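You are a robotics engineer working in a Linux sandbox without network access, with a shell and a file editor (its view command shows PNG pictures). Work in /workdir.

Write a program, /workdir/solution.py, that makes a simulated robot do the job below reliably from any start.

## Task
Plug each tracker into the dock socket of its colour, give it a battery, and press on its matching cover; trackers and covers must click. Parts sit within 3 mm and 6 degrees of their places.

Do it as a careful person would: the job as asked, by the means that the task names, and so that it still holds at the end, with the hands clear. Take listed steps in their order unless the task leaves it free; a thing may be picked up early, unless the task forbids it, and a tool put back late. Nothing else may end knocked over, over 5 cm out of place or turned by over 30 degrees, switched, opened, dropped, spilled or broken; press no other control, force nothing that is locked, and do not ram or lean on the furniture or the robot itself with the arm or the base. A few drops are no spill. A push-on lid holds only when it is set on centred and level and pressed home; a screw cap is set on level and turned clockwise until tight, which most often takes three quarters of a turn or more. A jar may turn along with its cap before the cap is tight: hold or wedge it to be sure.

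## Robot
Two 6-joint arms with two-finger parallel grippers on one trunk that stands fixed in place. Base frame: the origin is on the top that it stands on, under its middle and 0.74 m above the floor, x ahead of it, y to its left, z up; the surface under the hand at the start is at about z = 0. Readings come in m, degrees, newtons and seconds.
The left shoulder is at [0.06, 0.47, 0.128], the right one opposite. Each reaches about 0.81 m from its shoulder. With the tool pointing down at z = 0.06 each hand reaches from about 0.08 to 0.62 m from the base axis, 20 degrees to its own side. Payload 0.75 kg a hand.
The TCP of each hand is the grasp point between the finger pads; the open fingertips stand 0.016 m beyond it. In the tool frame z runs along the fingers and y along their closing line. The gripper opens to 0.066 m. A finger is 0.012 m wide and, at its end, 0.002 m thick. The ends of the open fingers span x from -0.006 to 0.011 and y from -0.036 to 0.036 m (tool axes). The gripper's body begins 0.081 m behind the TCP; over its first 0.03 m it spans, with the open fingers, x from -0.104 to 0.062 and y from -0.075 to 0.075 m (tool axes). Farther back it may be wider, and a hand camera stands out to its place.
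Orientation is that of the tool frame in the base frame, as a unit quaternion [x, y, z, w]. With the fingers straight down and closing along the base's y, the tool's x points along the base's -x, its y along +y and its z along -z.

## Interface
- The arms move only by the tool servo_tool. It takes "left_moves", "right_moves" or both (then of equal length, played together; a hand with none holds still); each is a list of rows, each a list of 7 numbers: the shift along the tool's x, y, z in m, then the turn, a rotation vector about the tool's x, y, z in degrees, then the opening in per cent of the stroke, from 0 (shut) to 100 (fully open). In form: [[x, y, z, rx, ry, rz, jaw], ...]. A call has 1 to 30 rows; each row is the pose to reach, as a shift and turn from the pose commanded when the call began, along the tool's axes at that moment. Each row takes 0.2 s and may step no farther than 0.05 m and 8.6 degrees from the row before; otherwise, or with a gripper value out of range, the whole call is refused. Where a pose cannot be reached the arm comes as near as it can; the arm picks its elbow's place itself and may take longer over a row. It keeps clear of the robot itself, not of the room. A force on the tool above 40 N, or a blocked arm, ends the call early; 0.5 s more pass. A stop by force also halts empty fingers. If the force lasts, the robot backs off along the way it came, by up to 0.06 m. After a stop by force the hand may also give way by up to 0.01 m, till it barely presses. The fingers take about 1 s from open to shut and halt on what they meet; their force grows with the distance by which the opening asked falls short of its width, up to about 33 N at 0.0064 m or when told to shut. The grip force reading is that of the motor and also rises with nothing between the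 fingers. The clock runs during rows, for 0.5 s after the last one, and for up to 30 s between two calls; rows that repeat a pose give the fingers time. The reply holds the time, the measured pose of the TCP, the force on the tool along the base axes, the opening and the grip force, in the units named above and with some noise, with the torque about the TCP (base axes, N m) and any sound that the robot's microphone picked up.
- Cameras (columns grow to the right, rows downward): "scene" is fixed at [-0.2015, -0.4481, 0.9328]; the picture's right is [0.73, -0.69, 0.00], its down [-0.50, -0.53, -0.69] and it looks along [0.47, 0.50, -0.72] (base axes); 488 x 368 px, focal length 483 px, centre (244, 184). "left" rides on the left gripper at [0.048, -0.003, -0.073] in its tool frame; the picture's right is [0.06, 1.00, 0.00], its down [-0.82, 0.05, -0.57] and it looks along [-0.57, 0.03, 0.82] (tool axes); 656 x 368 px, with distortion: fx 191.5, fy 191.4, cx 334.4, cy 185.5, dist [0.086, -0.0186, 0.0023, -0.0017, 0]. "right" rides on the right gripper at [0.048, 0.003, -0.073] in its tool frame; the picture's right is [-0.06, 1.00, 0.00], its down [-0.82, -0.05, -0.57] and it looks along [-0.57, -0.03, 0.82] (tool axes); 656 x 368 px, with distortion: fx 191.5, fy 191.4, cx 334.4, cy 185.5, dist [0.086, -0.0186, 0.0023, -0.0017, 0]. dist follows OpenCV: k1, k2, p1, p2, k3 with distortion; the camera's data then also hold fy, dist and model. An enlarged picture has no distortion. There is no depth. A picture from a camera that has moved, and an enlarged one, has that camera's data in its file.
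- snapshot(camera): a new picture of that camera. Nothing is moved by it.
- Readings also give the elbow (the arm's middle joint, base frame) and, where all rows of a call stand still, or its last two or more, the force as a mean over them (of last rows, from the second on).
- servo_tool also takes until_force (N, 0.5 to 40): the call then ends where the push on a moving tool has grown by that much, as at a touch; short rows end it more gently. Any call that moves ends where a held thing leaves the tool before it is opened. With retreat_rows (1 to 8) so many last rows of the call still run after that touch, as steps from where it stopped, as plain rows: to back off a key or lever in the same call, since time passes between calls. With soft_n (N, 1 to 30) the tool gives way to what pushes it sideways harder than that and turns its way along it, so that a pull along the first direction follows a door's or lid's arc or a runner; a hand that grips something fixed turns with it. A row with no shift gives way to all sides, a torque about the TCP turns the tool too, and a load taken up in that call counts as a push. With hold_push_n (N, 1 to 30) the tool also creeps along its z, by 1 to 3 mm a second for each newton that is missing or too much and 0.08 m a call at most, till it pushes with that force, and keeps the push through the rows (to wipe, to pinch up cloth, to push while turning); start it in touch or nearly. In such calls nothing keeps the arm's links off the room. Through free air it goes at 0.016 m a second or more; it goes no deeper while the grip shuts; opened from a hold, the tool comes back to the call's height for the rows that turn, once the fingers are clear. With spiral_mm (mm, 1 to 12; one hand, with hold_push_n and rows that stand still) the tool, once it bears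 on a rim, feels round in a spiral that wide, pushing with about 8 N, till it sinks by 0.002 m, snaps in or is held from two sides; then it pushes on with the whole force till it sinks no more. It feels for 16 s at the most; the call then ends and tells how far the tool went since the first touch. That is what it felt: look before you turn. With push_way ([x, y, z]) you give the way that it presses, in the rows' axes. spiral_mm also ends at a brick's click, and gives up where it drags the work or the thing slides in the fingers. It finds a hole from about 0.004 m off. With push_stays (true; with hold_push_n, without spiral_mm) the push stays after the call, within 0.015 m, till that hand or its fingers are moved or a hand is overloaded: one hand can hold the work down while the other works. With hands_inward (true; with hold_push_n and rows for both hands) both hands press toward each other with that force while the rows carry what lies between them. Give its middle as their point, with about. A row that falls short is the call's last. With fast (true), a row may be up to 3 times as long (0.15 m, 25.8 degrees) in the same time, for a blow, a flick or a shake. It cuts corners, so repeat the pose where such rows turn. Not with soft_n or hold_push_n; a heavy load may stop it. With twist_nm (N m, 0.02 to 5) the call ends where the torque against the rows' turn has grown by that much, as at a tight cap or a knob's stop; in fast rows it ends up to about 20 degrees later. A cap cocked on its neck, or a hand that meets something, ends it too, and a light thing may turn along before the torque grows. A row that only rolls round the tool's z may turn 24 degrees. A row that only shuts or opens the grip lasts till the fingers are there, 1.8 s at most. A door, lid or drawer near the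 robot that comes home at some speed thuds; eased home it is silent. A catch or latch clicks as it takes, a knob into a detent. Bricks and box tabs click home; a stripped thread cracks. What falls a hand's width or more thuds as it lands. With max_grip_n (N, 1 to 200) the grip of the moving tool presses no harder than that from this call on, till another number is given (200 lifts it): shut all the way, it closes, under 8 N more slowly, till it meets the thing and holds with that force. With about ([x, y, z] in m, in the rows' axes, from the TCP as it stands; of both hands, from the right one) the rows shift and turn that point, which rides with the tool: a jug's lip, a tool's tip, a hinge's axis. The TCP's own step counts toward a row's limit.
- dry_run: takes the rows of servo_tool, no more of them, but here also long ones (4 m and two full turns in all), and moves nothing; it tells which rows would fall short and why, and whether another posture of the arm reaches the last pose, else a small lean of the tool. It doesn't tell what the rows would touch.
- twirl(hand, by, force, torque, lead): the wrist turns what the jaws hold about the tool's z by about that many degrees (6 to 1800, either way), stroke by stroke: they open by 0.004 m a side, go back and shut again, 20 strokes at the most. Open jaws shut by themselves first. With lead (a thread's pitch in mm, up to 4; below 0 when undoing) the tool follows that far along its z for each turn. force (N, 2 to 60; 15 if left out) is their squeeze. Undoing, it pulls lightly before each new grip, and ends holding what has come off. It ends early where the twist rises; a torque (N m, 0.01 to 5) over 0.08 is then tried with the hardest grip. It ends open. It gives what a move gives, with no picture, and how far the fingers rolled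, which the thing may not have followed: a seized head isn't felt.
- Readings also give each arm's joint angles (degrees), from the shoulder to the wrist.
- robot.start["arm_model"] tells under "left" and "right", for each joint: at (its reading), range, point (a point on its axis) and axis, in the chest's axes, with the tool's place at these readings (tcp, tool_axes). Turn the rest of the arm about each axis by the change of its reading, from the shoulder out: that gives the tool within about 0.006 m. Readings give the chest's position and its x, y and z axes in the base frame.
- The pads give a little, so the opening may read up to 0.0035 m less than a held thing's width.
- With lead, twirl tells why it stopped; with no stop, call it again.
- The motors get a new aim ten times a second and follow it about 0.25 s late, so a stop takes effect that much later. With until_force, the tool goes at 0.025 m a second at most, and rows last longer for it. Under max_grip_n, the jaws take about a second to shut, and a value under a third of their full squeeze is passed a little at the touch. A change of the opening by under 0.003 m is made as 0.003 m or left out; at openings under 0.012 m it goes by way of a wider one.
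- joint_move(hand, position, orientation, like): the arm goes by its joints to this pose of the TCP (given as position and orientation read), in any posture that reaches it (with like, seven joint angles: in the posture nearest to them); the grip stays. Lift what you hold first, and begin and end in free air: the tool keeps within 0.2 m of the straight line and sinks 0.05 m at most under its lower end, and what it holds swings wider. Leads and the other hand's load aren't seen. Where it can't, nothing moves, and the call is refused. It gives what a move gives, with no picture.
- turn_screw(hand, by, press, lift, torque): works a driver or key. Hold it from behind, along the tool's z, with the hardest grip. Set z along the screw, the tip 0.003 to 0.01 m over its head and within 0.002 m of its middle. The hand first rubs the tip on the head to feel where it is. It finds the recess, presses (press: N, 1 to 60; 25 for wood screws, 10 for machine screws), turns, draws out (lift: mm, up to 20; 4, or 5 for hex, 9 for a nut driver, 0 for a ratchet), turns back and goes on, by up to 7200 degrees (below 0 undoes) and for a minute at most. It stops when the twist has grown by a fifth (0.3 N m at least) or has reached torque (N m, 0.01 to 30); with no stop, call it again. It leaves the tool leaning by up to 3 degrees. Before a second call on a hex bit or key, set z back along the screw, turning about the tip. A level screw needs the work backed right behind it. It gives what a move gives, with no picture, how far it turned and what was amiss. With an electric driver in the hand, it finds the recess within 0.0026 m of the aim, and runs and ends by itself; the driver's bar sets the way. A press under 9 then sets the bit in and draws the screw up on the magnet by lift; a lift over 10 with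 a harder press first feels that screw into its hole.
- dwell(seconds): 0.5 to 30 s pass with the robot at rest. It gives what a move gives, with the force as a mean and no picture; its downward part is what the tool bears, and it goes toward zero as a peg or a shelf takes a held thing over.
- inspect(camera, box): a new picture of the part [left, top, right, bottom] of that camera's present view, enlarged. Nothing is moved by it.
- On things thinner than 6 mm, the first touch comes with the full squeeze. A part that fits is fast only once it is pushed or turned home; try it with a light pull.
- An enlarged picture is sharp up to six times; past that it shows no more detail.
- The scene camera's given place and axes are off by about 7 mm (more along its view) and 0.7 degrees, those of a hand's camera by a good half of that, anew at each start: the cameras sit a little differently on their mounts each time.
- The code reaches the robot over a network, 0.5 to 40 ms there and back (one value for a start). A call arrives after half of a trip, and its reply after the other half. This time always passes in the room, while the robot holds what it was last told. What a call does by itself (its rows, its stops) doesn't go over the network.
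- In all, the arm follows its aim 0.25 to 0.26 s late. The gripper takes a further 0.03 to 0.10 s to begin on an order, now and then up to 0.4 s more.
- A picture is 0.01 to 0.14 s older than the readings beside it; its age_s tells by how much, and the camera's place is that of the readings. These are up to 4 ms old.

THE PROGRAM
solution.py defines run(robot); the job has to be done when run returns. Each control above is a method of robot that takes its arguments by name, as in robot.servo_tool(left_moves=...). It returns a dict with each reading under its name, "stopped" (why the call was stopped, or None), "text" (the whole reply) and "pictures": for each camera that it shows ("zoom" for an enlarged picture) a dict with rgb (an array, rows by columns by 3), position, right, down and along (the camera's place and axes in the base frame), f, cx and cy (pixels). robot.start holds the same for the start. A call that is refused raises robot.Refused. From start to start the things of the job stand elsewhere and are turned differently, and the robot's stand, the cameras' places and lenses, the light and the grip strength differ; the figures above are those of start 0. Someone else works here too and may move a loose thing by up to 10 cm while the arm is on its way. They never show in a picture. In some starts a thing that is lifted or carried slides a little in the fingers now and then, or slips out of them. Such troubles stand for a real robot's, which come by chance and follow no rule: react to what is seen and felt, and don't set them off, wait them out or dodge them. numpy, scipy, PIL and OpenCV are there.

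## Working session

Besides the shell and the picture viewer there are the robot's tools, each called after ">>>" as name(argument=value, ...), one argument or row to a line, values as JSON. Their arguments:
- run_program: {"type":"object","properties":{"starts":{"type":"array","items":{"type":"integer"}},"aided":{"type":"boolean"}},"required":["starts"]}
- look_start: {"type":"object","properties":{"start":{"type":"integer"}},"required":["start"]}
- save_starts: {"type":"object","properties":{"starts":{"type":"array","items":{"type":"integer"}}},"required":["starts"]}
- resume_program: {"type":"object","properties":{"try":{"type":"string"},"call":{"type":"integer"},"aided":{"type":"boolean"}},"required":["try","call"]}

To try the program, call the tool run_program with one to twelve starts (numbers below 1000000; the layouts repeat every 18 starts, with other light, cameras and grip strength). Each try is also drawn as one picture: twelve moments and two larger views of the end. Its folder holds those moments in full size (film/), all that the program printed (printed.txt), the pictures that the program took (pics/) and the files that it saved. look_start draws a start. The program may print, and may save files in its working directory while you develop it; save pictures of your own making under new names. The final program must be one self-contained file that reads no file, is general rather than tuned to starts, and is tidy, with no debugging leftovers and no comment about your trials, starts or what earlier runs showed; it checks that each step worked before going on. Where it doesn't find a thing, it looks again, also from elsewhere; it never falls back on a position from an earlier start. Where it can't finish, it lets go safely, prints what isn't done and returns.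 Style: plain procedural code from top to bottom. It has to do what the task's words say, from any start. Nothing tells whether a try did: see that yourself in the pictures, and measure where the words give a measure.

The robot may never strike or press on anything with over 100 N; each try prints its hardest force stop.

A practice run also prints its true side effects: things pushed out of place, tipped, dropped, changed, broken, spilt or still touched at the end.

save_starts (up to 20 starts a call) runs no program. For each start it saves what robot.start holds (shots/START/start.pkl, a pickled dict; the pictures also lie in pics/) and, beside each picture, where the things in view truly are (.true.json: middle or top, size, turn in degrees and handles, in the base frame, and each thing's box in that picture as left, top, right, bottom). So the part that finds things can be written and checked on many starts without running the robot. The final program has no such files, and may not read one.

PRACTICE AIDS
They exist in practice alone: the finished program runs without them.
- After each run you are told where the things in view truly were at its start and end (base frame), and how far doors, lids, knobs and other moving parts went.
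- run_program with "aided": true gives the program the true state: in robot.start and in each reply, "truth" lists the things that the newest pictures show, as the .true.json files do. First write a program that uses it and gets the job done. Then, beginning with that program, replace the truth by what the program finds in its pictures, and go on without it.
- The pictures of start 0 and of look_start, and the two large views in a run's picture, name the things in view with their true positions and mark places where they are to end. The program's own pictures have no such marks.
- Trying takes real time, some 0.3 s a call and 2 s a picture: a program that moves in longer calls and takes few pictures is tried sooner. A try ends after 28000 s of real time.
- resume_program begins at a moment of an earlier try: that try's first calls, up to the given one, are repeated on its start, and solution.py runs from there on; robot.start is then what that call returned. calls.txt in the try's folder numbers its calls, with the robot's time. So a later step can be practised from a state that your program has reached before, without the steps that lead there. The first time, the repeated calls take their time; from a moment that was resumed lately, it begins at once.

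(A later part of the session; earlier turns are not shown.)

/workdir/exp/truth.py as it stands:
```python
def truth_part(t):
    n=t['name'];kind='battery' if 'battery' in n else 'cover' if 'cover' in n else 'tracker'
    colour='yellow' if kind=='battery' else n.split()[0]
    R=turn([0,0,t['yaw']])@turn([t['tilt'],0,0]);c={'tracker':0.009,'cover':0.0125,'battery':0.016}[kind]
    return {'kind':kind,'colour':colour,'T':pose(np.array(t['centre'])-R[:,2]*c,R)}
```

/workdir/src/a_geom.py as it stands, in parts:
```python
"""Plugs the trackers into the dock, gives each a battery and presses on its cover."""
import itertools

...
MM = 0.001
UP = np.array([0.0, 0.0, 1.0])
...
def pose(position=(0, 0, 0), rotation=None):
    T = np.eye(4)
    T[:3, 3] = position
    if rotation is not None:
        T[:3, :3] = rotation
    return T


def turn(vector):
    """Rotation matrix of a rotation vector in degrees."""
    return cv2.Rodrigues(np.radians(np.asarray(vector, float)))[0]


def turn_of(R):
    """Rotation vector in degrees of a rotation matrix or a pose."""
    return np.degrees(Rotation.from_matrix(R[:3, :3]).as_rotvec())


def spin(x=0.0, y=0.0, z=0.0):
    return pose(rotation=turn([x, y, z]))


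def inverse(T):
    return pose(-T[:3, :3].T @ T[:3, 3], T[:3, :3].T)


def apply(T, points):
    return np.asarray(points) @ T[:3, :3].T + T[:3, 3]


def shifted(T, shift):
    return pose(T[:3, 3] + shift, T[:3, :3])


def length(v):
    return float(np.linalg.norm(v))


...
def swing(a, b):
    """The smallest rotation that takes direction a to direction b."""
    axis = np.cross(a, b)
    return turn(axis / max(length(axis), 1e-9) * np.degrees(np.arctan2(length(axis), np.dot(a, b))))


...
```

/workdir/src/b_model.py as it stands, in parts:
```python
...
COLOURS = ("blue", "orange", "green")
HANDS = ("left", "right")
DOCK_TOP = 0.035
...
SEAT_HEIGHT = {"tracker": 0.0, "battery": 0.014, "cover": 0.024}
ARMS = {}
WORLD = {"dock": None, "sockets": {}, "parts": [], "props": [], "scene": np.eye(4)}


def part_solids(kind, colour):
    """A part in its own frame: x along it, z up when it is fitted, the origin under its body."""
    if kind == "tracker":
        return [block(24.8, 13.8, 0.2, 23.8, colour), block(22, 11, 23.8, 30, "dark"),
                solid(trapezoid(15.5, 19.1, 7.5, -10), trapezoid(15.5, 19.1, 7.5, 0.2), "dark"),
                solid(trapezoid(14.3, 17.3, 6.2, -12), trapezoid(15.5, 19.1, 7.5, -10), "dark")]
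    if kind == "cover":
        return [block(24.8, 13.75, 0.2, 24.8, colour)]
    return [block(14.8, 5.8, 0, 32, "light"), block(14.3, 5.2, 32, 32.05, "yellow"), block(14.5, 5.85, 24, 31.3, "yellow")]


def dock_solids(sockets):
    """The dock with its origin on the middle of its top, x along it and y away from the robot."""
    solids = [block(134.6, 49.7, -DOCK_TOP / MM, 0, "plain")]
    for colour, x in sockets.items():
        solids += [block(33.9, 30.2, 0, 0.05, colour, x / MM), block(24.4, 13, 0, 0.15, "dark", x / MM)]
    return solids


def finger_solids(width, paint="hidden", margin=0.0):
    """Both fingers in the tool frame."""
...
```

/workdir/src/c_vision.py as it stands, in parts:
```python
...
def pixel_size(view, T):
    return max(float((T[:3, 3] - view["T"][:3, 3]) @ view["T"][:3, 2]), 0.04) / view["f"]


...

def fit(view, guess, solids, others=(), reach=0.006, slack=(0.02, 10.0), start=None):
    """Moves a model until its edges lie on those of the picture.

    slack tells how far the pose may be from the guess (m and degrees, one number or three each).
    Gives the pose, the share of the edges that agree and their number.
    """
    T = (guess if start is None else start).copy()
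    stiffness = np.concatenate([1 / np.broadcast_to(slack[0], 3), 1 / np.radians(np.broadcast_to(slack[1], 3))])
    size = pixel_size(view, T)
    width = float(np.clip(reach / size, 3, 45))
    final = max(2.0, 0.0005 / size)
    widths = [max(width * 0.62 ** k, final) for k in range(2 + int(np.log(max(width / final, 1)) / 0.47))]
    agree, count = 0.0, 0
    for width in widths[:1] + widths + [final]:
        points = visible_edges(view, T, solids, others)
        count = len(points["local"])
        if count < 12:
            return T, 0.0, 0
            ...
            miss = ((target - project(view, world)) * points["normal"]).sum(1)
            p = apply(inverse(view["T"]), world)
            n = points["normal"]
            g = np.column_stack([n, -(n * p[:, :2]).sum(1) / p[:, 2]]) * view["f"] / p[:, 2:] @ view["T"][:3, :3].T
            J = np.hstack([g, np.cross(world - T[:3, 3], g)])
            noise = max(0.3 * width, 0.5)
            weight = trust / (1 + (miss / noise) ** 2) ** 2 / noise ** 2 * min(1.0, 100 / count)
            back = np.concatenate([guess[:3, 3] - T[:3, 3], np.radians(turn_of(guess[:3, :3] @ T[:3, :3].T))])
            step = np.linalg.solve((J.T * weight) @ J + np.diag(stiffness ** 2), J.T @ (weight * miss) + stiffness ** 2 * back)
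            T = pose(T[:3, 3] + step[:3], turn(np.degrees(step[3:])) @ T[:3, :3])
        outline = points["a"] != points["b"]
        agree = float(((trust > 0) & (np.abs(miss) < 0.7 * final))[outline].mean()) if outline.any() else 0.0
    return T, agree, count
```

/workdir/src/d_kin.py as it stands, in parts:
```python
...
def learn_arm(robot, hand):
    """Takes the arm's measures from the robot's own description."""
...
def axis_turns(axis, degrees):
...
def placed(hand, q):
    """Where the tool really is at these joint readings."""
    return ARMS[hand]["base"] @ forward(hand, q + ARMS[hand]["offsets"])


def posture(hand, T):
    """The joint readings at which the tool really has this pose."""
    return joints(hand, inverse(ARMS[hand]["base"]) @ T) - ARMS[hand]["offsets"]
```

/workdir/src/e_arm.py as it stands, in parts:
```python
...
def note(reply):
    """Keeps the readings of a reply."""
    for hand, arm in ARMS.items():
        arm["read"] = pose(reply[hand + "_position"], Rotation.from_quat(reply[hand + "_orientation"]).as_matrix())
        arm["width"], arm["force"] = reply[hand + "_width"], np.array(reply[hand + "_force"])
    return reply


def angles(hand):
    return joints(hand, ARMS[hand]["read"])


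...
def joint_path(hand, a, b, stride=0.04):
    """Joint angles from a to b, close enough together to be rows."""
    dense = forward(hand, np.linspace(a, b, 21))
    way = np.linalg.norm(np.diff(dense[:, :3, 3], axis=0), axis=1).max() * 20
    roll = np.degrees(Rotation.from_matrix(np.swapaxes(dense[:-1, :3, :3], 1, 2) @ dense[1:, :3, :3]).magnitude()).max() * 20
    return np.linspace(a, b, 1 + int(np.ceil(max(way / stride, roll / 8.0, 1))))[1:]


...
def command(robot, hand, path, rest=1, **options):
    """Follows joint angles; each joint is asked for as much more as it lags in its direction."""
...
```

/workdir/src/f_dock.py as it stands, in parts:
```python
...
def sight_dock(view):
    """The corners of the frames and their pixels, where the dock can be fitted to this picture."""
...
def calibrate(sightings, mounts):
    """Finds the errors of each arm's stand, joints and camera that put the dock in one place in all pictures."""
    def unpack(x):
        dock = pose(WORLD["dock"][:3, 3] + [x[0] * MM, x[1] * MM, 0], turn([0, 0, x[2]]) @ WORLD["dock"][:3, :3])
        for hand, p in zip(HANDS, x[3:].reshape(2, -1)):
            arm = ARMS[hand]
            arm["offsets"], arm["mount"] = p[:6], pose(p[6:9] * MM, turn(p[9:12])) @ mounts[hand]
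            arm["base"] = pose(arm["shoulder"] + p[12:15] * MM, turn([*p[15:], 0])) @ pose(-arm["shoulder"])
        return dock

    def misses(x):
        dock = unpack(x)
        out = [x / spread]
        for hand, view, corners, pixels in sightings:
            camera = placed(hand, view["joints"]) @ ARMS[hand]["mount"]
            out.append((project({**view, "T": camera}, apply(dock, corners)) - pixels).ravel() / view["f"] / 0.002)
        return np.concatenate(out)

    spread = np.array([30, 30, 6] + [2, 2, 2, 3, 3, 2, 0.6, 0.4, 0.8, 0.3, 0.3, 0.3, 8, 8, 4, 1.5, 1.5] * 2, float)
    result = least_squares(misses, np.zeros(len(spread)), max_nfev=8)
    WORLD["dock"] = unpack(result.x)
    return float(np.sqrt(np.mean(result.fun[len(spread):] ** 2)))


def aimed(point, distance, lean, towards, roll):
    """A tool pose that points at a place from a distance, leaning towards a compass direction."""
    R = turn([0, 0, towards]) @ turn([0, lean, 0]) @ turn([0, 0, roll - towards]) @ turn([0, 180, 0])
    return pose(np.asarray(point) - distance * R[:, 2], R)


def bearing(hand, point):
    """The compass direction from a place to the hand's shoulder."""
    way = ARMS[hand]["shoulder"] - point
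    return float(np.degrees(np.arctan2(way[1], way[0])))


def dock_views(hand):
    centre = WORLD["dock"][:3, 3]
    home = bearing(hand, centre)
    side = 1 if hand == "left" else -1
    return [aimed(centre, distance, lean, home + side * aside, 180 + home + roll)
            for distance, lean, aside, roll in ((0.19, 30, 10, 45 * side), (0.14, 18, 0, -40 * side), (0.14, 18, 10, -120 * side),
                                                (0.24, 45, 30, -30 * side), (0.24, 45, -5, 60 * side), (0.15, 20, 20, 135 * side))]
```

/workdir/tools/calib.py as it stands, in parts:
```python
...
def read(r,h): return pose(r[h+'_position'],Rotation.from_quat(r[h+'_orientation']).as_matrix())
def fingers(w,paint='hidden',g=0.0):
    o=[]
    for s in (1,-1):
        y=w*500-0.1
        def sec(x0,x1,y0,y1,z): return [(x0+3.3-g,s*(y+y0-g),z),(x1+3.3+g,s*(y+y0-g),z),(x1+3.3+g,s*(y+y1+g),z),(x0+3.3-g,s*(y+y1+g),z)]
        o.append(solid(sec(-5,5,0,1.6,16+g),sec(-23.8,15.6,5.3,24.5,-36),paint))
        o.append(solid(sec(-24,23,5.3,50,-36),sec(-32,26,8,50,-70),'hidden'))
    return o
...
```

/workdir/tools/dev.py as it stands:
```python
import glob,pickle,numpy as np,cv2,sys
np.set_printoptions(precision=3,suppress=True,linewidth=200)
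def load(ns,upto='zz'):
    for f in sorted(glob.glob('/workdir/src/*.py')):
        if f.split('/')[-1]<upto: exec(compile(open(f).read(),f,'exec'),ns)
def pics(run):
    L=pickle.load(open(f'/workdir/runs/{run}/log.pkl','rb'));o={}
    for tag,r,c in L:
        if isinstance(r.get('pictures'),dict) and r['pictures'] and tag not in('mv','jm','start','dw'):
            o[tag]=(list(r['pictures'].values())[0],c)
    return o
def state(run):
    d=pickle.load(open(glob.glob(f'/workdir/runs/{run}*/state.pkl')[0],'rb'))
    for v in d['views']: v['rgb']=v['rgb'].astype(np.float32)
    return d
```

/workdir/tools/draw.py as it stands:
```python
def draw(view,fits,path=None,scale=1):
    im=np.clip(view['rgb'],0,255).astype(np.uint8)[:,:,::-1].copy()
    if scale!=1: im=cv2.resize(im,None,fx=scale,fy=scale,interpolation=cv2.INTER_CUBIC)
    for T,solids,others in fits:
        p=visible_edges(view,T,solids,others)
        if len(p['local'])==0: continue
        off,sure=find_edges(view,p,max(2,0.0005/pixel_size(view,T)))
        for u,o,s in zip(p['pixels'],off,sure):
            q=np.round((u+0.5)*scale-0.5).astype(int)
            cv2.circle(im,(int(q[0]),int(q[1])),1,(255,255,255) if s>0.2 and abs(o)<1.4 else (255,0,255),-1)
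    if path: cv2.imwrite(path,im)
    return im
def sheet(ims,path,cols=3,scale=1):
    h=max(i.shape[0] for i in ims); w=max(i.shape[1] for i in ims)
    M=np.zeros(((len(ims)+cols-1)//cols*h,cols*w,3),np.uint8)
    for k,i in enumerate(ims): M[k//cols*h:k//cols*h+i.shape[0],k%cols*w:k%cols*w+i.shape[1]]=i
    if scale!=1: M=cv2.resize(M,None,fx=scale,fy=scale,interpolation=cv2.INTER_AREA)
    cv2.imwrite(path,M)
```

View /workdir/view/a.png

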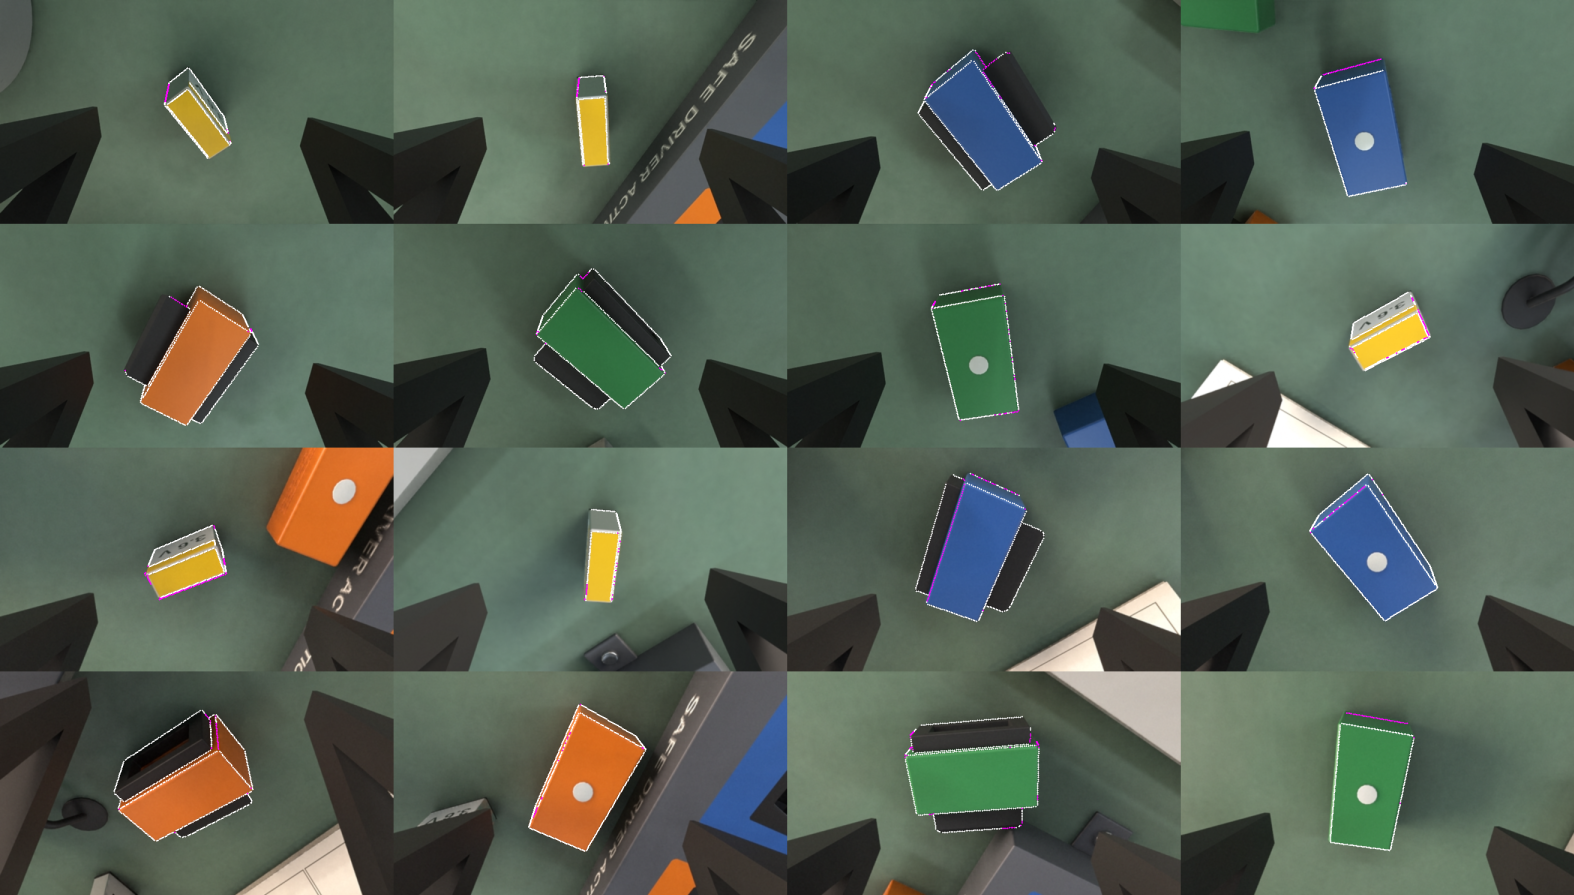

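```bash
cd /workdir; cat > /tmp/f.py <<'E'
exec(open('/workdir/tools/dev.py').read());load(globals());exec(open('/workdir/exp/truth.py').read())
src=open('/workdir/src/f_dock.py').read()
np.set_printoptions(precision=2)
def err(A,B): return np.concatenate([(A[:3,3]-B[:3,3])*1000,turn_of(A[:3,:3]@B[:3,:3].T)])
def redo(v):
    h=v['hand'];v['tool']=placed(h,v['joints']);v['T']=v['tool']@ARMS[h]['mount'];v['fingers']=[(v['tool'],v['fingers'][0][1])]
import re
for run in ('011_start0','011_start3'):
    d=state(run);ARMS.update(d['ARMS']);WORLD.update(d['WORLD']);V=d['views'][1:]
    txt=open(f'/workdir/runs/{run}/printed.txt').read();mounts={}
    for h in HANDS:
        e=np.array(re.search(h+r' mount \[(.*?)\]',txt).group(1).split(),float);c=ARMS[h]['camera'];mounts[h]=pose(c[:3,3]+e[:3]*MM,turn(e[3:])@c[:3,:3])
    S=[]
    for v in V:
        redo(v)
        if v['tag']=='dock':
            T,a,n=fit(v,WORLD['dock'],dock_solids(WORLD['sockets']),reach=0.004,slack=(0.02,5));S.append((v['hand'],v,*sight_dock(v)))
        else:
            p=truth_part(v['truth']);G=p['T'];so=part_solids(p['kind'],p['colour']);v['G']=G
            T,a,n=max([fit(v,G,so,reach=0.006,slack=(0.02,1),start=shifted(G,[x,y,0])) for x in(-.004,0,.004) for y in (-.004,0,.004)],key=lambda t:t[1]*t[2])
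        v['rel']=inverse(v['T'])@T
    for base in ('8, 8, 4, 1.5, 1.5','1, 1, 1, 0.2, 0.2','.01,.01,.01,.01,.01'):
      for sel in (range(16),(0,2,3,5,9,13),(1,2,4,8,13)):
        exec(src.replace('8, 8, 4, 1.5, 1.5',base))
        r=calibrate([S[i+k] for k in (0,16) for i in sel],mounts)
        E=[];P=[]
        for v in V:
            redo(v)
            if v['tag']=='dock':E.append(err(v['T']@v['rel'],WORLD['dock']))
            elif 'battery' not in v['truth']['name']: P.append(err(v['T']@v['rel'],v['G']))
        print(run,base,len(sel),round(r,2),'dock',WORLD['dock'][:3,3]*1000,turn_of(WORLD['dock'])[2].round(1),'rms',np.sqrt((np.array(E)**2).mean(0)),'parts',np.mean(P,0)[[0,1,2,5]],np.std(P,0)[:3],ARMS['left']['offsets'])
E
python3 /tmp/f.py
```

```text
011_start0 8, 8, 4, 1.5, 1.5 16 0.59 dock [335.97  45.9   35.  ] -91.0 rms [0.34 0.56 0.44 0.12 0.14 0.07] parts [ 7.14 -2.43  1.14 -0.92] [2.39 0.96 0.86] [ 2.05 -0.16 -0.16 -3.59 -3.01 -0.58]
011_start0 8, 8, 4, 1.5, 1.5 6 0.25 dock [335.49  46.12  35.  ] -90.9 rms [0.32 0.46 0.51 0.11 0.1  0.05] parts [ 6.44 -3.43 -0.21 -0.95] [2.2  1.33 1.  ] [ 2.04  0.08  0.07 -3.6  -3.16 -0.6 ]
011_start0 8, 8, 4, 1.5, 1.5 5 0.4 dock [337.13  45.4   35.  ] -91.0 rms [0.5  1.22 0.81 0.18 0.12 0.11] parts [ 8.53 -2.41  0.85 -0.95] [2.74 0.86 1.05] [ 2.04  0.11 -0.61 -3.7  -2.91 -0.57]
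011_start0 1, 1, 1, 0.2, 0.2 16 0.6 dock [336.35  44.56  35.  ] -91.2 rms [0.34 0.57 0.44 0.12 0.16 0.06] parts [ 9.37 -3.65  0.57 -1.2 ] [3.   1.33 0.86] [ 2.33 -0.07 -0.19 -3.59 -3.01 -0.58]
011_start0 1, 1, 1, 0.2, 0.2 6 0.27 dock [335.68  44.94  35.  ] -91.2 rms [0.32 0.47 0.58 0.13 0.17 0.05] parts [ 8.47 -4.42 -0.64 -1.23] [2.84 1.75 1.06] [ 2.34  0.13  0.05 -3.6  -3.15 -0.6 ]
011_start0 1, 1, 1, 0.2, 0.2 5 0.44 dock [337.47  44.07  35.  ] -91.2 rms [0.53 1.06 0.55 0.14 0.21 0.07] parts [10.77 -3.87 -0.16 -1.24] [3.34 1.01 1.25] [ 2.35  0.45 -0.58 -3.71 -2.99 -0.54]
011_start0 .01,.01,.01,.01,.01 16 0.78 dock [335.71  44.57  35.  ] -91.1 rms [0.44 0.87 0.7  0.21 0.31 0.16] parts [ 9.73 -3.45 -0.91 -1.31] [3.45 1.38 1.21] [ 2.46  0.23 -0.32 -3.59 -3.02 -0.55]
011_start0 .01,.01,.01,.01,.01 6 0.54 dock [334.56  45.    35.  ] -91.2 rms [0.5  0.72 0.48 0.23 0.34 0.15] parts [ 8.48 -3.71 -1.4  -1.35] [3.49 1.95 1.1 ] [ 2.55  0.   -0.01 -3.58 -3.13 -0.51]
011_start0 .01,.01,.01,.01,.01 5 0.55 dock [336.47  43.85  35.  ] -91.2 rms [0.62 1.1  0.63 0.17 0.32 0.11] parts [10.77 -3.85 -0.87 -1.35] [3.77 1.17 1.38] [ 2.52  0.47 -0.61 -3.71 -2.98 -0.47]
011_start3 8, 8, 4, 1.5, 1.5 16 0.27 dock [281.31   0.46  35.  ] -90.0 rms [0.18 0.27 0.24 0.05 0.09 0.03] parts [-3.54  0.3  -0.04  0.18] [0.25 0.4  0.78] [-0.2   0.    0.1   0.67  1.   -1.9 ]
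011_start3 8, 8, 4, 1.5, 1.5 6 0.22 dock [281.45   0.58  35.  ] -90.0 rms [0.22 0.2  0.32 0.05 0.1  0.03] parts [-3.35  0.21 -0.01  0.17] [0.23 0.43 0.83] [-0.24  0.04  0.18  0.68  0.92 -1.95]
011_start3 8, 8, 4, 1.5, 1.5 5 0.16 dock [281.9    0.26  35.  ] -90.0 rms [0.26 0.48 0.31 0.08 0.08 0.05] parts [-3.31  0.23 -0.09  0.16] [0.26 0.56 0.73] [-0.25  0.11 -0.01  0.69  1.02 -1.97]
011_start3 1, 1, 1, 0.2, 0.2 16 0.27 dock [281.43   0.28  35.  ] -90.0 rms [0.18 0.25 0.22 0.05 0.12 0.03] parts [-3.27  0.07 -0.09  0.13] [0.32 0.33 0.81] [-0.16 -0.    0.09  0.68  1.01 -1.9 ]
011_start3 1, 1, 1, 0.2, 0.2 6 0.24 dock [281.68   0.4   35.  ] -90.0 rms [0.22 0.23 0.29 0.05 0.15 0.03] parts [-2.98 -0.11 -0.    0.13] [0.25 0.43 0.83] [-0.22 -0.01  0.13  0.68  0.97 -1.97]
011_start3 1, 1, 1, 0.2, 0.2 5 0.17 dock [282.09  -0.01  35.  ] -90.1 rms [0.25 0.45 0.28 0.08 0.13 0.06] parts [-2.91 -0.19 -0.17  0.11] [0.36 0.54 0.75] [-0.22  0.04 -0.07  0.7   1.08 -1.99]
011_start3 .01,.01,.01,.01,.01 16 0.4 dock [281.67   0.24  35.  ] -90.0 rms [0.25 0.22 0.29 0.08 0.19 0.07] parts [-3.09 -0.31 -0.31  0.2 ] [0.22 0.42 0.93] [-0.23 -0.12  0.14  0.67  1.05 -1.91]
011_start3 .01,.01,.01,.01,.01 6 0.29 dock [282.03   0.41  35.  ] -90.0 rms [0.29 0.33 0.27 0.06 0.2  0.05] parts [-2.68 -0.43  0.02  0.16] [0.22 0.59 0.82] [-0.29 -0.03  0.11  0.68  1.02 -2.01]
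011_start3 .01,.01,.01,.01,.01 5 0.3 dock [281.93  -0.14  35.  ] -90.1 rms [0.28 0.34 0.32 0.09 0.13 0.09] parts [-2.99 -0.71 -0.22  0.14] [0.25 0.5  0.84] [-0.27 -0.05  0.02  0.73  1.09 -2.01]
```

```bash
cd /workdir; python3 - <<'E'
p='/workdir/src/f_dock.py';s=open(p).read()
s=s.replace('8, 8, 4, 1.5, 1.5','4, 4, 2, 0.4, 0.4')
i=s.index("def dock_views(")
s=s[:i]+'''def dock_views(hand):
    """Tool poses that show the dock from near and far, with the wrist turned many ways."""
    centre = WORLD["dock"][:3, 3]
    home, side = bearing(hand, centre), np.sign(ARMS[hand]["shoulder"][1])
    views = [aimed(centre + [0.08, 0.33 * side, 0.14], 0, 0, 0, -100 * side),
             aimed(centre + [-0.02, 0.24 * side, 0.11], 0, 40, 90 * side, -85 * side)]
    return views + [aimed(centre, distance, lean, home + side * aside, 180 + home + side * roll)
                    for distance, lean, aside, roll in ((0.15, 20, 10, -120), (0.24, 45, 25, -30), (0.19, 30, 10, 45), (0.15, 22, 20, 135))]
'''
open(p,'w').write(s)
p='/workdir/src/c_vision.py';s=open(p).read()
s=s.replace("slack=(0.02, 10.0), start=None):","slack=(0.02, 10.0), start=None, axes=np.eye(3)):")
s=s.replace("(m and degrees, one number or three each).","(m and degrees, one number or one for each of the axes).")
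s=s.replace("    size = pixel_size(view, T)\n","    frame = np.kron(np.eye(2), axes)\n    prior = frame * stiffness ** 2 @ frame.T\n    size = pixel_size(view, T)\n")
s=s.replace("np.diag(stiffness ** 2), J.T @ (weight * miss) + stiffness ** 2 * back)","prior, J.T @ (weight * miss) + prior @ back)")
open(p,'w').write(s)
p='/workdir/src/b_model.py';s=open(p).read()
s=s.replace('"parts": [], "props": []','"parts": [], "fitted": [], "props": []')
s=s.replace('''def dock_solids(''','''def corners_of(part):
    return np.vstack([s["corners"] for s in part_solids(part["kind"], part["colour"])])


def resting(kind, up):
    """A part's pose on the table when this axis of it points up."""
    R = swing(np.array(up, float), UP) if up[2] >= 0 else turn([180, 0, 0])
    corners = corners_of({"kind": kind, "colour": None}) @ R.T
    low, high = corners.min(0), corners.max(0)
    return pose(np.array([-(low[0] + high[0]) / 2, -(low[1] + high[1]) / 2, -low[2]]), R)


def up_axis(T):
    """The axis of a part that points up most nearly."""
    k = int(np.abs(T[2, :3]).argmax())
    return tuple(int(np.sign(T[2, k])) * (i == k) for i in range(3))


def seat(kind, colour):
    return WORLD["dock"] @ pose([WORLD["sockets"][colour], 0, SEAT_HEIGHT[kind]])


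def dock_solids(''')
open(p,'w').write(s)
E
cat > src/h_plan.py <<'E'


# ---------------------------------------------------------------- keeping clear

def box_round(T, corners, margin=0.0):
    low, high = np.min(corners, axis=0), np.max(corners, axis=0)
    return T @ pose((low + high) / 2), (high - low) / 2 + margin


def obstacles(without=None):
    """Boxes round everything on the table, and the bounds of the work space."""
    boxes = [box_round(WORLD["dock"], [(-0.135, -0.05, -DOCK_TOP), (0.135, 0.05, 0)]),
             box_round(WORLD["dock"], [(-0.158, -0.012, -DOCK_TOP), (0.158, 0.012, 0.006 - DOCK_TOP)]),
             box_round(np.eye(4), [(-0.3, -0.06, 0), (0.055, 0.06, 0.6)]),
             box_round(np.eye(4), [(0.71, -1, 0), (1, 1, 1)]), box_round(np.eye(4), [(-0.3, -1, 0), (-0.08, 1, 1)]),
             box_round(np.eye(4), [(-1, 0.67, 0), (1, 1, 1)]), box_round(np.eye(4), [(-1, -1, 0), (1, -0.67, 1)])]
    for arm in ARMS.values():
        boxes += [box_round(pose(arm["shoulder"] * [1, 1, 0], turn([0, 0, a])), [(-0.1, -0.042, 0), (0.1, 0.042, 0.03)]) for a in (0, 45, 90, 135)]
        boxes.append(box_round(pose(arm["shoulder"] * [1, 1, 0]), [(-0.065, -0.065, 0), (0.065, 0.065, 0.17)]))
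    for prop in WORLD["props"]:
        boxes += [(prop["T"] @ T, half) for T, half in prop["boxes"]]
    for part in WORLD["parts"] + WORLD["fitted"]:
        if part is not without and part["T"] is not None:
            boxes.append(box_round(part["T"], corners_of(part)))
    return boxes


def distance_to(boxes, points, radii=0.0):
    """The gap between balls and the nearest box."""
    gap = np.full(points.shape[:-1], 0.1)
    flat = points.reshape(-1, 3)
    low, high = flat.min(0) - 0.12, flat.max(0) + 0.12
    for T, half in boxes:
        span = np.abs(T[:3, :3]) @ half
        if (T[:3, 3] + span > low).all() and (T[:3, 3] - span < high).all():
            outside = np.abs((points - T[:3, 3]) @ T[:3, :3]) - half
            gap = np.minimum(gap, np.linalg.norm(np.maximum(outside, 0), axis=-1) + np.minimum(outside.max(-1), 0) - radii)
    return gap


def grid(low, high, step):
    axes = [np.linspace(a, b, 1 + int(np.ceil((b - a) / step))) for a, b in zip(low, high)]
    return np.stack(np.meshgrid(*axes), -1).reshape(-1, len(axes))


def hand_balls(width):
    """Balls (x, y, z, radius) that fill the hand, in the tool frame."""
    balls = []
    for finger in finger_solids(width)[::2]:
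        tip, root = finger["corners"][:4], finger["corners"][4:]
        for share in (0, 0.12, 0.26, 0.42, 0.6, 0.8, 1):
            ring = tip + share * (root - tip)
            balls += [(*p, 0) for p in (*ring, ring[2:].mean(0))]
    body = [((-26, -69, -105), (24, 69, -75)), ((-98, -17, -130), (-44, 17, -87)), ((42, -15, -104), (56, 15, -77))]
    body += [((-16, y - 10, -55), (14, y + 10, -55)) for y in (-width / MM / 2 - 20, width / MM / 2 + 20)]
    for low, high in body:
        balls += [(*p * MM, 0.012) for p in grid(low, high, 22)]
    return np.array(balls + [(0, 0, z, 0.045) for z in (-0.14, -0.17, -0.2)])


def clearance(hand, postures, width, boxes, held=None):
    """For each posture, how far the hand, the forearm and a held part stay from the boxes, and from the table."""
    arm, T = ARMS[hand], placed(hand, postures)
    balls = hand_balls(width)
    if held is not None:
        corners = corners_of(held)
        points = apply(held["grip"], grid(corners.min(0), corners.max(0), 0.02))
        balls = np.vstack([balls, np.column_stack([points, np.zeros(len(points))])])
    points = balls[:, :3] @ np.swapaxes(T[:, :3, :3], 1, 2) + T[:, None, :3, 3]
    fore = (axis_turns(2, arm["sign"] * postures[:, 0]) @ axis_turns(1, postures[:, 1] + postures[:, 2]))[:, None, :, 2]
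    points = np.concatenate([points, points[:, len(hand_balls(width)) - 1, None] - fore * np.linspace(0.05, 0.3, 6)[:, None]], axis=1)
    radii = np.concatenate([balls[:, 3], np.full(6, 0.04)])
    return distance_to(boxes, points, radii).min(1), (points[..., 2] - radii).min(1)


def strain(hand, q):
    """The cost of postures: none in the middle of the joints' ranges, infinite at their ends."""
    low, high = ARMS[hand]["range"].T
    low = np.maximum(low, [-50, -50, 20, -110, 12, -175])
    high = np.minimum(high, [125, 70, 165, 110, 126, 175])
    room = np.minimum(q - low, high - q) / [2, 1, 1.5, 2, 1, 1]
    return np.where(room.min(-1) > 4, (np.maximum(14 - room, 0) ** 2).sum(-1) / 100, np.inf)


def tucked(q, side=None):
    return np.array([q[0] if side is None else side, -26, 118, 0, 88, q[5]])


def route(hand, goal):
    """Joint angles through which the arm gets to the goal clear of everything, or None."""
    arm, start = ARMS[hand], angles(hand)
    boxes = obstacles(arm["held"])

    def gaps(*stops):
        dense = np.vstack([stops[0]] + [joint_path(hand, a, b, 0.02) for a, b in zip(stops, stops[1:])])
        return np.minimum(*clearance(hand, dense, max(arm["width"], arm["jaw"] * 0.00066), boxes, arm["held"]))

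    def exits(q):
        raised = [q + [0, -a, b, 0, a - b, 0] for a, b in ((6, 0), (12, 0), (20, 8), (30, 22))]
        raised = [np.minimum(p, ARMS[hand]["range"][:, 1] - 5) for p in raised]
        least = min(gaps(q)[0] - 0.003, 0.02)
        return [[]] + [stops for stops in [[p] for p in raised] + [[raised[1], tucked(q)]] if gaps(q, *stops).min() > least]

    pairs = [(out, back) for out in exits(start) for back in exits(goal)]
    pairs.sort(key=lambda pair: sum(start[1] - q[1] for q in pair[0]) + sum(goal[1] - q[1] for q in pair[1]) + 100 * (max(map(len, pair)) > 1))
    for need in (0.035, 0.02, 0.008):
        for out, back in pairs:
            gap = gaps(([start] + out)[-1], ([goal] + back)[-1])
            if gap.min() > need or len(gap) < 4 and gap.min() > min(gap[0], gap[-1]) - 0.003:
                return out + back[::-1] + [goal]
    return None


def travel(robot, hand, goal):
    """Takes the arm to these joint angles; tells whether it got there."""
    stops = route(hand, goal)
    if stops is None:
        return False
    path = []
    for a, b in zip([angles(hand)] + stops, stops):
        path += list(joint_path(hand, a, b)) + [b]
    return not command(robot, hand, path[:-1], rest=2)["stopped"]


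# ---------------------------------------------------------------- planning the moves of a part

TIP = np.array([0.0033, 0.0, 0.016])
HOVER = 0.05


def grasps_of(kind):
    """Tool poses in a part's frame, each with the part's width between the fingers."""
    size = np.ptp(part_solids(kind, None)[0]["corners"], axis=0)
    poses, widths = [], []
    for closing, side, quarter, angle in itertools.product((0, 1), (1, -1), range(4), (0, 10, 20, 30, 40, 45, 50, 60, 70, 80)):
        angle += 90 * quarter
        y = side * np.eye(3)[closing]
        z = turn(y * angle) @ -UP
        if kind != "battery":
            tip = UP * 0.012 + z * 0.004
        elif z[2] < -0.85:
            tip = UP * 0.021
        else:
            tip = UP * 0.016 + z * 0.0025 * abs(np.cos(np.radians(2 * angle)))
        R = np.column_stack([np.cross(y, z), y, z])
        poses.append(pose(tip - R @ TIP, R))
        widths.append(size[closing])
    return np.array(poses), np.array(widths)


def opening(width):
    return min(width + 0.02, 0.066)


def free_spots(boxes):
    """Well spread places on the table with room round them."""
    points = grid((0.12, -0.42, 0.01), (0.5, 0.42, 0.01), 0.02)
    room = np.minimum(distance_to(boxes, points), 0.085)
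    spots = []
    for k in np.argsort(np.abs(points[:, 1]) * 0.01 - room):
        if room[k] > 0.042 and all(length(points[k, :2] - p[:2]) > 0.05 for p, _ in spots):
            spots.append((points[k] * [1, 1, 0], (0.085 - room[k]) * 15))
    return spots


def plan(part, goals, holder=None):
    """The cheapest way for a part to one of its goals, by way of places on the table if need be.

    Gives the cost and the first move: the hand, the grasp, its width, where the part goes and the goal's number.
    With a holder, the part is in that hand already.
    """
    boxes = obstacles(part)
    grasps, widths = grasps_of(part["kind"])
    if holder:
        grasps, widths = np.concatenate([grasps, [inverse(part["grip"])]]), np.append(widths, part["width"])
    ups = {(0, 0, 1), part["up"]} | ({(0, 1, 0)} if part["up"] == (0, 0, -1) else set())
    places, fees = list(goals) + [part["T"]], [0.0] * (len(goals) + 1)
    for (point, fee), up in itertools.product(free_spots(boxes), ups):
        lying = resting(part["kind"], up)
        places += [pose(point, turn([0, 0, yaw])) @ lying for yaw in range(0, 360, 30)]
        fees += [2.5 + fee] * 12
    places, fees, start = np.array(places), np.array(fees), len(goals)

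    lean = np.degrees(np.arccos(np.clip(-places[:, 2, :3] @ grasps[:, :3, 2].T, -1, 1)))
    askew = np.abs(places[:, 2, :3] @ grasps[:, :3, 1].T)
    usable = (lean < 56) & (askew < 0.45)
    usable[:start] &= lean[:start] < 25
    price = (lean / 45) ** 2 + 0.2 * (np.abs(grasps[:, 1, 1]) > 0.7)
    price[:start] += (lean[:start] / 14) ** 2
    cost = np.full((len(places), 2, len(grasps)), np.inf)
    i, g = np.nonzero(usable)
    for h, hand in enumerate(HANDS):
        low = places[i] @ grasps[g]
        high = pose(UP * HOVER) @ low
        cost[i, h, g] = price[i, g] + np.maximum(strain(hand, posture(hand, low)), strain(hand, posture(hand, high)))
    checked = ~np.isfinite(cost)
    if holder:
        cost[start], checked[start] = np.inf, True
        cost[start, HANDS.index(holder), -1] = 0

    for _ in range(400):
        value = np.where(np.arange(len(places)) < start, 0.0, np.inf)
        for _ in range(4):
            onward = cost + (value + fees)[:, None, None]
            onward[start] = np.inf
            through = cost + onward.min(0)
            value[start:] = through.reshape(len(places), -1).min(1)[start:]
        if not np.isfinite(value[start]):
            return None
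        steps, here = [], start
        while here >= start and len(steps) < 8:
            h, g = np.unravel_index(through[here].argmin(), through[here].shape)
            steps += [(here, h, g), (int(onward[:, h, g].argmin()), h, g)]
            here = steps[-1][0]
        fresh = [step for step in steps if not checked[step]]
        if not fresh:
            target, h, g = steps[1]
            return {"cost": value[start], "hand": HANDS[h], "grasp": grasps[g], "width": widths[g],
                    "target": places[target], "goal": target if target < start else None, "steps": steps}
        for i, h, g in fresh:
            T = places[i] @ grasps[g]
            column = posture(HANDS[h], np.array([shifted(T, UP * z) for z in (0, 0.4 * HOVER, HOVER)]))
            around, below = clearance(HANDS[h], column, opening(widths[g]), boxes)
            gap = min(around.min(), below.min() + 0.004)
            cost[i, h, g] += np.inf if gap < 0.003 else max(0.0, 0.014 - gap) * 100
            checked[i, h, g] = True
    return None
E
cat > /tmp/g.py <<'E'
exec(open('/workdir/tools/dev.py').read());load(globals());exec(open('/workdir/exp/truth.py').read())
import json,time,sys
class R: pass
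DOCKS={}
def layout(s):
    r=R();r.start=pickle.load(open(f'/workdir/shots/{s}/start.pkl','rb'))
    for h in HANDS: ARMS[h]=learn_arm(r,h)
    note(r.start)
    th={}
    for f in glob.glob(f'/workdir/shots/{s}/pics/*.true.json'):
        for t in json.load(open(f))['things']: th[t['name']+str(t['centre'])]=t
    th=list(th.values())
    WORLD['parts']=[truth_part(t) for t in th if 'holder' not in t['name'] and ('tracker' in t['name'] or 'battery' in t['name'])]
    for p in WORLD['parts']: p['up']=up_axis(p['T'])
    WORLD['props']=[truth_prop(t) for t in th if 'holder' in t['name'] or 'leaflet' in t['name']];WORLD['fitted']=[]
    b=[t for t in th if t['name']=='battery holder'][0]['centre']
    WORLD['dock']=pose([b[0],b[1]+.3,.035],turn([0,0,-90]));WORLD['sockets']=dict(zip(COLOURS,(-.085,0,.085)))
    return r
if __name__=='__main__':
  for s in range(18):
    layout(s);o=[];t=time.time()
    for kind in ('tracker','battery','cover'):
        for p in [p for p in WORLD['parts'] if p['kind']==kind]:
            cols=COLOURS if kind=='battery' else [p['colour']]
            goals=[seat(kind,c)@spin(z=a) for c in cols for a in ((0,) if kind=='tracker' else (0,180))]
            m=plan(p,goals)
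            o.append(kind[0]+p['colour'][0]+(':None' if m is None else f":{len(m['steps'])//2}/{m['cost']:.1f}"))
    print(s,WORLD['dock'][:2,3],' '.join(o),round(time.time()-t,1))
E
cat >> exp/truth.py <<'E'
def truth_prop(t):
    T=pose([*t['centre'][:2],0],turn([0,0,t['yaw']]));s=np.array(t['size'])
    if t['name']=='leaflet':
        return {'T':T,'boxes':[box_round(pose([0,-0.06,0],turn([-25,0,0])),[(-.21,0,0),(.21,.04,.297)],0.01),box_round(np.eye(4),[(-.21,0,0),(.21,.14,.13)])]}
    return {'T':T,'boxes':[box_round(np.eye(4),[(-s[0]/2,-s[1]/2,0),(s[0]/2,s[1]/2,s[2])])]}
E
python3 /tmp/g.py
```

```text
0 [0.335 0.05 ] tb:2/5.5 to:2/5.6 tg:3/8.2 by:1/1.4 by:1/0.3 by:1/0.0 cb:1/0.2 co:1/0.1 cg:1/1.0 15.1
1 [ 0.335 -0.05 ] tb:2/5.9 to:2/5.5 tg:None by:1/0.0 by:1/1.0 by:1/0.1 cb:1/0.2 co:1/1.3 cg:2/3.1 11.8
2 [0.335 0.   ] tb:3/9.5 to:3/7.9 tg:None by:1/0.0 by:1/0.0 by:None cb:1/0.2 co:1/0.1 cg:1/3.2 23.5
3 [0.285 0.   ] tb:3/8.7 to:None tg:3/7.9 by:1/0.0 by:1/0.4 by:1/0.0 cb:1/0.2 co:1/0.2 cg:1/1.7 24.0
4 [0.335 0.05 ] tb:None to:3/7.9 tg:2/5.6 by:1/0.0 by:1/0.4 by:1/0.1 cb:1/0.5 co:1/0.2 cg:1/1.0 16.5
5 [0.335 0.   ] tb:2/5.4 to:None tg:None by:1/0.7 by:1/0.4 by:1/0.4 cb:1/0.1 co:1/0.1 cg:1/0.3 27.3
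6 [0.285 0.   ] tb:None to:2/6.2 tg:3/7.9 by:1/0.0 by:1/0.0 by:1/0.0 cb:1/0.2 co:1/0.2 cg:1/0.8 20.5
7 [ 0.285 -0.05 ] tb:2/5.4 to:None tg:3/8.2 by:1/0.1 by:1/0.0 by:1/0.4 cb:1/0.2 co:1/0.8 cg:2/3.4 28.1
8 [0.285 0.05 ] tb:3/8.4 to:None tg:None by:1/0.0 by:1/0.0 by:1/0.0 cb:1/0.2 co:1/0.2 cg:1/0.7 33.5
9 [0.235 0.   ] tb:None to:None tg:None by:1/2.0 by:1/0.0 by:1/0.0 cb:1/0.5 co:1/1.0 cg:1/1.2 19.3
10 [0.335 0.   ] tb:2/6.0 to:3/7.9 tg:None by:1/0.0 by:1/0.0 by:1/0.0 cb:1/0.1 co:1/0.6 cg:1/2.1 16.2
11 [ 0.285 -0.05 ] tb:2/5.3 to:2/5.4 tg:None by:1/0.0 by:1/1.5 by:1/0.0 cb:1/0.2 co:1/0.8 cg:1/0.6 11.7
12 [0.335 0.   ] tb:2/5.3 to:3/7.9 tg:None by:1/0.0 by:1/0.0 by:1/0.0 cb:1/0.2 co:1/0.2 cg:1/3.1 17.8
13 [0.285 0.05 ] tb:3/8.8 to:None tg:3/7.9 by:1/0.0 by:1/0.0 by:1/0.4 cb:1/1.2 co:1/0.2 cg:1/0.2 14.3
14 [ 0.285 -0.05 ] tb:None to:2/5.4 tg:3/8.9 by:1/0.0 by:1/0.0 by:1/0.0 cb:1/0.5 co:1/0.8 cg:2/3.5 13.7
15 [0.335 0.   ] tb:2/5.6 to:None tg:None by:1/0.0 by:1/0.0 by:1/0.0 cb:1/0.1 co:1/0.2 cg:2/3.1 14.2
16 [ 0.285 -0.05 ] tb:2/5.9 to:None tg:3/8.4 by:1/0.0 by:1/0.7 by:1/0.0 cb:1/0.1 co:1/0.8 cg:1/0.2 9.0
17 [ 0.285 -0.05 ] tb:2/5.9 to:None tg:None by:1/0.0 by:1/0.0 by:1/0.0 cb:1/0.1 co:1/0.8 cg:2/3.6 16.0
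```

```bash
cd /workdir; python3 - <<'E'
p='/workdir/src/h_plan.py';s=open(p).read()
s=s.replace("def hand_balls(width):","@functools.lru_cache\ndef hand_balls(width):").replace("    balls = hand_balls(width)\n","    balls = hand_balls(round(width, 3))\n    wrist = len(balls) - 1\n").replace("len(hand_balls(width)) - 1","wrist")
s=s.replace("def grasps_of(kind):","@functools.lru_cache\ndef grasps_of(kind):")
s=s.replace('''    i, g = np.nonzero(usable)
''','''    balls = hand_balls(0.066)
    for g in np.flatnonzero(usable.any(0)):
        lowest = (places[:, 2, :3] @ apply(grasps[g], balls[:, :3]).T - balls[:, 3]).min(1) + places[:, 2, 3]
        usable[:, g] &= lowest > 0.001
        price[:, g] += np.maximum(0.006 - lowest, 0) * 100
    i, g = np.nonzero(usable)
''')
s=s.replace('''            around, below = clearance(HANDS[h], column, opening(widths[g]), boxes)
            gap = min(around.min(), below.min() + 0.004)
''','''            gap = clearance(HANDS[h], column, opening(widths[g]), boxes)[0].min()
''')
open(p,'w').write(s)
p='/workdir/src/b_model.py';s=open(p).read()
s=s.replace("def part_solids(","@functools.lru_cache\ndef part_solids(")
open(p,'w').write(s)
E
sed -i 's/^import itertools$/import functools\nimport itertools/' src/a_geom.py
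cat > /tmp/h.py <<'E'
__name__='x';exec(open('/tmp/g.py').read())
layout(1)
G,W=grasps_of('tracker');b=hand_balls(.066)
for up in ((0,1,0),(0,0,1)):
    P=resting('tracker',up)
    for g,w in zip(G,W):
        T=P@g;lean=np.degrees(np.arccos(-T[2,2]))
        if w>.04 and 25<lean<62 and g[1,2]<0 and g[2,2]<0: print(up,round(lean),'cam down' if T[2,0]<0 else 'd405 down',((apply(T,b[:,:3])[:,2]-b[:,3]).min()*1000).round(1))
E
python3 /tmp/h.py; python3 /tmp/g.py
```

```text
(0, 1, 0) 30 d405 down 7.8
(0, 1, 0) 40 d405 down 7.5
(0, 1, 0) 45 d405 down 0.2
(0, 1, 0) 50 d405 down -12.2
(0, 1, 0) 60 d405 down -36.4
(0, 1, 0) 60 cam down 0.7
(0, 1, 0) 50 cam down 7.4
(0, 1, 0) 45 cam down 7.4
(0, 1, 0) 40 cam down 7.5
(0, 1, 0) 30 cam down 7.8
(0, 0, 1) 60 cam down 10.9
(0, 0, 1) 50 cam down 17.6
(0, 0, 1) 45 cam down 17.6
(0, 0, 1) 40 cam down 17.7
(0, 0, 1) 30 cam down 18.0
(0, 0, 1) 30 d405 down 18.0
(0, 0, 1) 40 d405 down 17.7
(0, 0, 1) 45 d405 down 10.4
(0, 0, 1) 50 d405 down -2.0
(0, 0, 1) 60 d405 down -26.2
0 [0.335 0.05 ] tb:2/5.5 to:2/5.6 tg:3/7.8 by:1/1.4 by:1/0.3 by:1/0.0 cb:1/0.0 co:1/0.0 cg:1/0.7 2.3
1 [ 0.335 -0.05 ] tb:2/5.9 to:2/5.5 tg:3/7.6 by:1/0.0 by:1/1.0 by:1/0.1 cb:1/0.0 co:1/1.0 cg:2/2.6 2.5
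2 [0.335 0.   ] tb:3/9.0 to:3/7.6 tg:3/7.6 by:1/0.0 by:1/0.0 by:None cb:1/0.1 co:1/0.0 cg:2/2.7 2.5
3 [0.285 0.   ] tb:3/8.4 to:3/7.6 tg:3/7.6 by:1/0.0 by:1/0.4 by:1/0.0 cb:1/0.0 co:1/0.2 cg:1/1.4 2.8
4 [0.335 0.05 ] tb:3/7.6 to:3/7.6 tg:2/5.6 by:1/0.0 by:1/0.4 by:1/0.1 cb:1/0.5 co:1/0.0 cg:1/0.7 2.0
5 [0.335 0.   ] tb:2/5.1 to:3/8.2 tg:3/8.3 by:1/0.7 by:1/0.4 by:1/0.4 cb:1/0.0 co:1/0.0 cg:1/0.3 1.7
6 [0.285 0.   ] tb:3/8.2 to:2/6.2 tg:3/7.6 by:1/0.0 by:1/0.0 by:1/0.0 cb:1/0.2 co:1/0.0 cg:1/0.6 2.5
7 [ 0.285 -0.05 ] tb:2/5.1 to:3/7.7 tg:3/7.8 by:1/0.1 by:1/0.0 by:1/0.4 cb:1/0.0 co:1/0.6 cg:2/2.6 3.5
8 [0.285 0.05 ] tb:3/7.9 to:3/7.6 tg:3/7.7 by:1/0.0 by:1/0.0 by:1/0.0 cb:1/0.0 co:1/0.0 cg:1/0.7 1.7
9 [0.235 0.   ] tb:3/8.4 to:3/7.8 tg:3/7.6 by:1/2.0 by:1/0.0 by:1/0.0 cb:1/0.4 co:1/0.8 cg:1/1.0 2.0
10 [0.335 0.   ] tb:2/6.0 to:3/7.7 tg:3/7.6 by:1/0.0 by:1/0.0 by:1/0.0 cb:1/0.0 co:1/0.4 cg:1/2.1 2.5
11 [ 0.285 -0.05 ] tb:2/5.1 to:2/5.3 tg:3/7.6 by:1/0.0 by:1/1.6 by:1/0.0 cb:1/0.0 co:1/0.6 cg:1/0.6 2.0
12 [0.335 0.   ] tb:2/5.1 to:3/7.6 tg:3/7.6 by:1/0.0 by:1/0.0 by:1/0.0 cb:1/0.0 co:1/0.0 cg:2/2.6 2.3
13 [0.285 0.05 ] tb:3/8.4 to:None tg:3/7.6 by:1/0.0 by:1/0.0 by:1/0.4 cb:1/1.0 co:1/0.1 cg:1/0.0 2.2
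14 [ 0.285 -0.05 ] tb:3/7.6 to:2/5.1 tg:3/8.6 by:1/0.0 by:1/0.0 by:1/0.0 cb:1/0.4 co:1/0.6 cg:2/3.1 2.4
15 [0.335 0.   ] tb:2/5.6 to:None tg:3/7.9 by:1/0.0 by:1/0.0 by:1/0.0 cb:1/0.0 co:1/0.0 cg:2/2.5 2.2
16 [ 0.285 -0.05 ] tb:2/5.9 to:None tg:3/8.1 by:1/0.0 by:1/0.7 by:1/0.0 cb:1/0.0 co:1/0.6 cg:1/0.0 2.2
17 [ 0.285 -0.05 ] tb:2/5.9 to:None tg:3/7.6 by:1/0.0 by:1/0.0 by:1/0.0 cb:1/0.0 co:1/0.7 cg:2/2.9 2.2
```

```bash
cd /workdir; cat > /tmp/h.py <<'E'
__name__='x';exec(open('/tmp/g.py').read())
ims=[]
def top(s):
    im=np.full((600,400,3),255,np.uint8)
    f=lambda p:np.round(np.c_[p[:,0]*500+40,300-p[:,1]*500]).astype(np.int32)
    for T,h in obstacles():
        c=apply(T,np.array(list(itertools.product(*[(-x,x) for x in h]))));cv2.polylines(im,[cv2.convexHull(f(c))],True,(0,0,0))
    for p in WORLD['parts']:
        col={'blue':(255,0,0),'orange':(0,128,255),'green':(0,160,0),'yellow':(0,220,220)}[p['colour']]
        cv2.fillPoly(im,[cv2.convexHull(f(apply(p['T'],part_solids(p['kind'],None)[0]['corners'])))],col)
        if p['kind']=='tracker': cv2.polylines(im,[f(apply(p['T'],[(0,0,0),(0,0,.06)]))],False,col)
    for p,fee in free_spots(obstacles()): cv2.circle(im,tuple(f(p[None])[0].tolist()),2,(0,0,255) if fee>.2 else (0,200,0),-1)
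    cv2.putText(im,str(s),(5,20),0,.7,(0,0,255),2);return im
for s in (2,13,15,16,17,9,5,8):
    layout(s);ims.append(top(s))
    for p in WORLD['parts']:
        if (p['kind'],p['colour'])==('tracker','orange') or s==2 and p['kind']=='battery': print(s,p['T'][:3,3],p['T'][:3,2])
exec(open('/workdir/tools/draw.py').read());sheet(ims,'/workdir/view/a.png',4)
E
python3 /tmp/h.py
```

```text
2 [ 0.33  -0.227  0.   ] [0. 0. 1.]
2 [0.202 0.008 0.   ] [0. 0. 1.]
2 [ 0.269 -0.01   0.   ] [0. 0. 1.]
2 [0.254 0.151 0.014] [ 0.819 -0.574  0.   ]
13 [0.349 0.215 0.014] [ 0.799 -0.602  0.   ]
15 [0.419 0.031 0.014] [0.259 0.966 0.   ]
16 [ 0.379 -0.095  0.014] [-0.423  0.906  0.   ]
17 [0.171 0.258 0.014] [-0.966  0.259  0.   ]
9 [0.229 0.161 0.014] [-0.035  0.999  0.   ]
5 [0.428 0.108 0.014] [ 0.53  -0.848  0.   ]
8 [ 0.197 -0.008  0.014] [ 1.    -0.017  0.   ]
```

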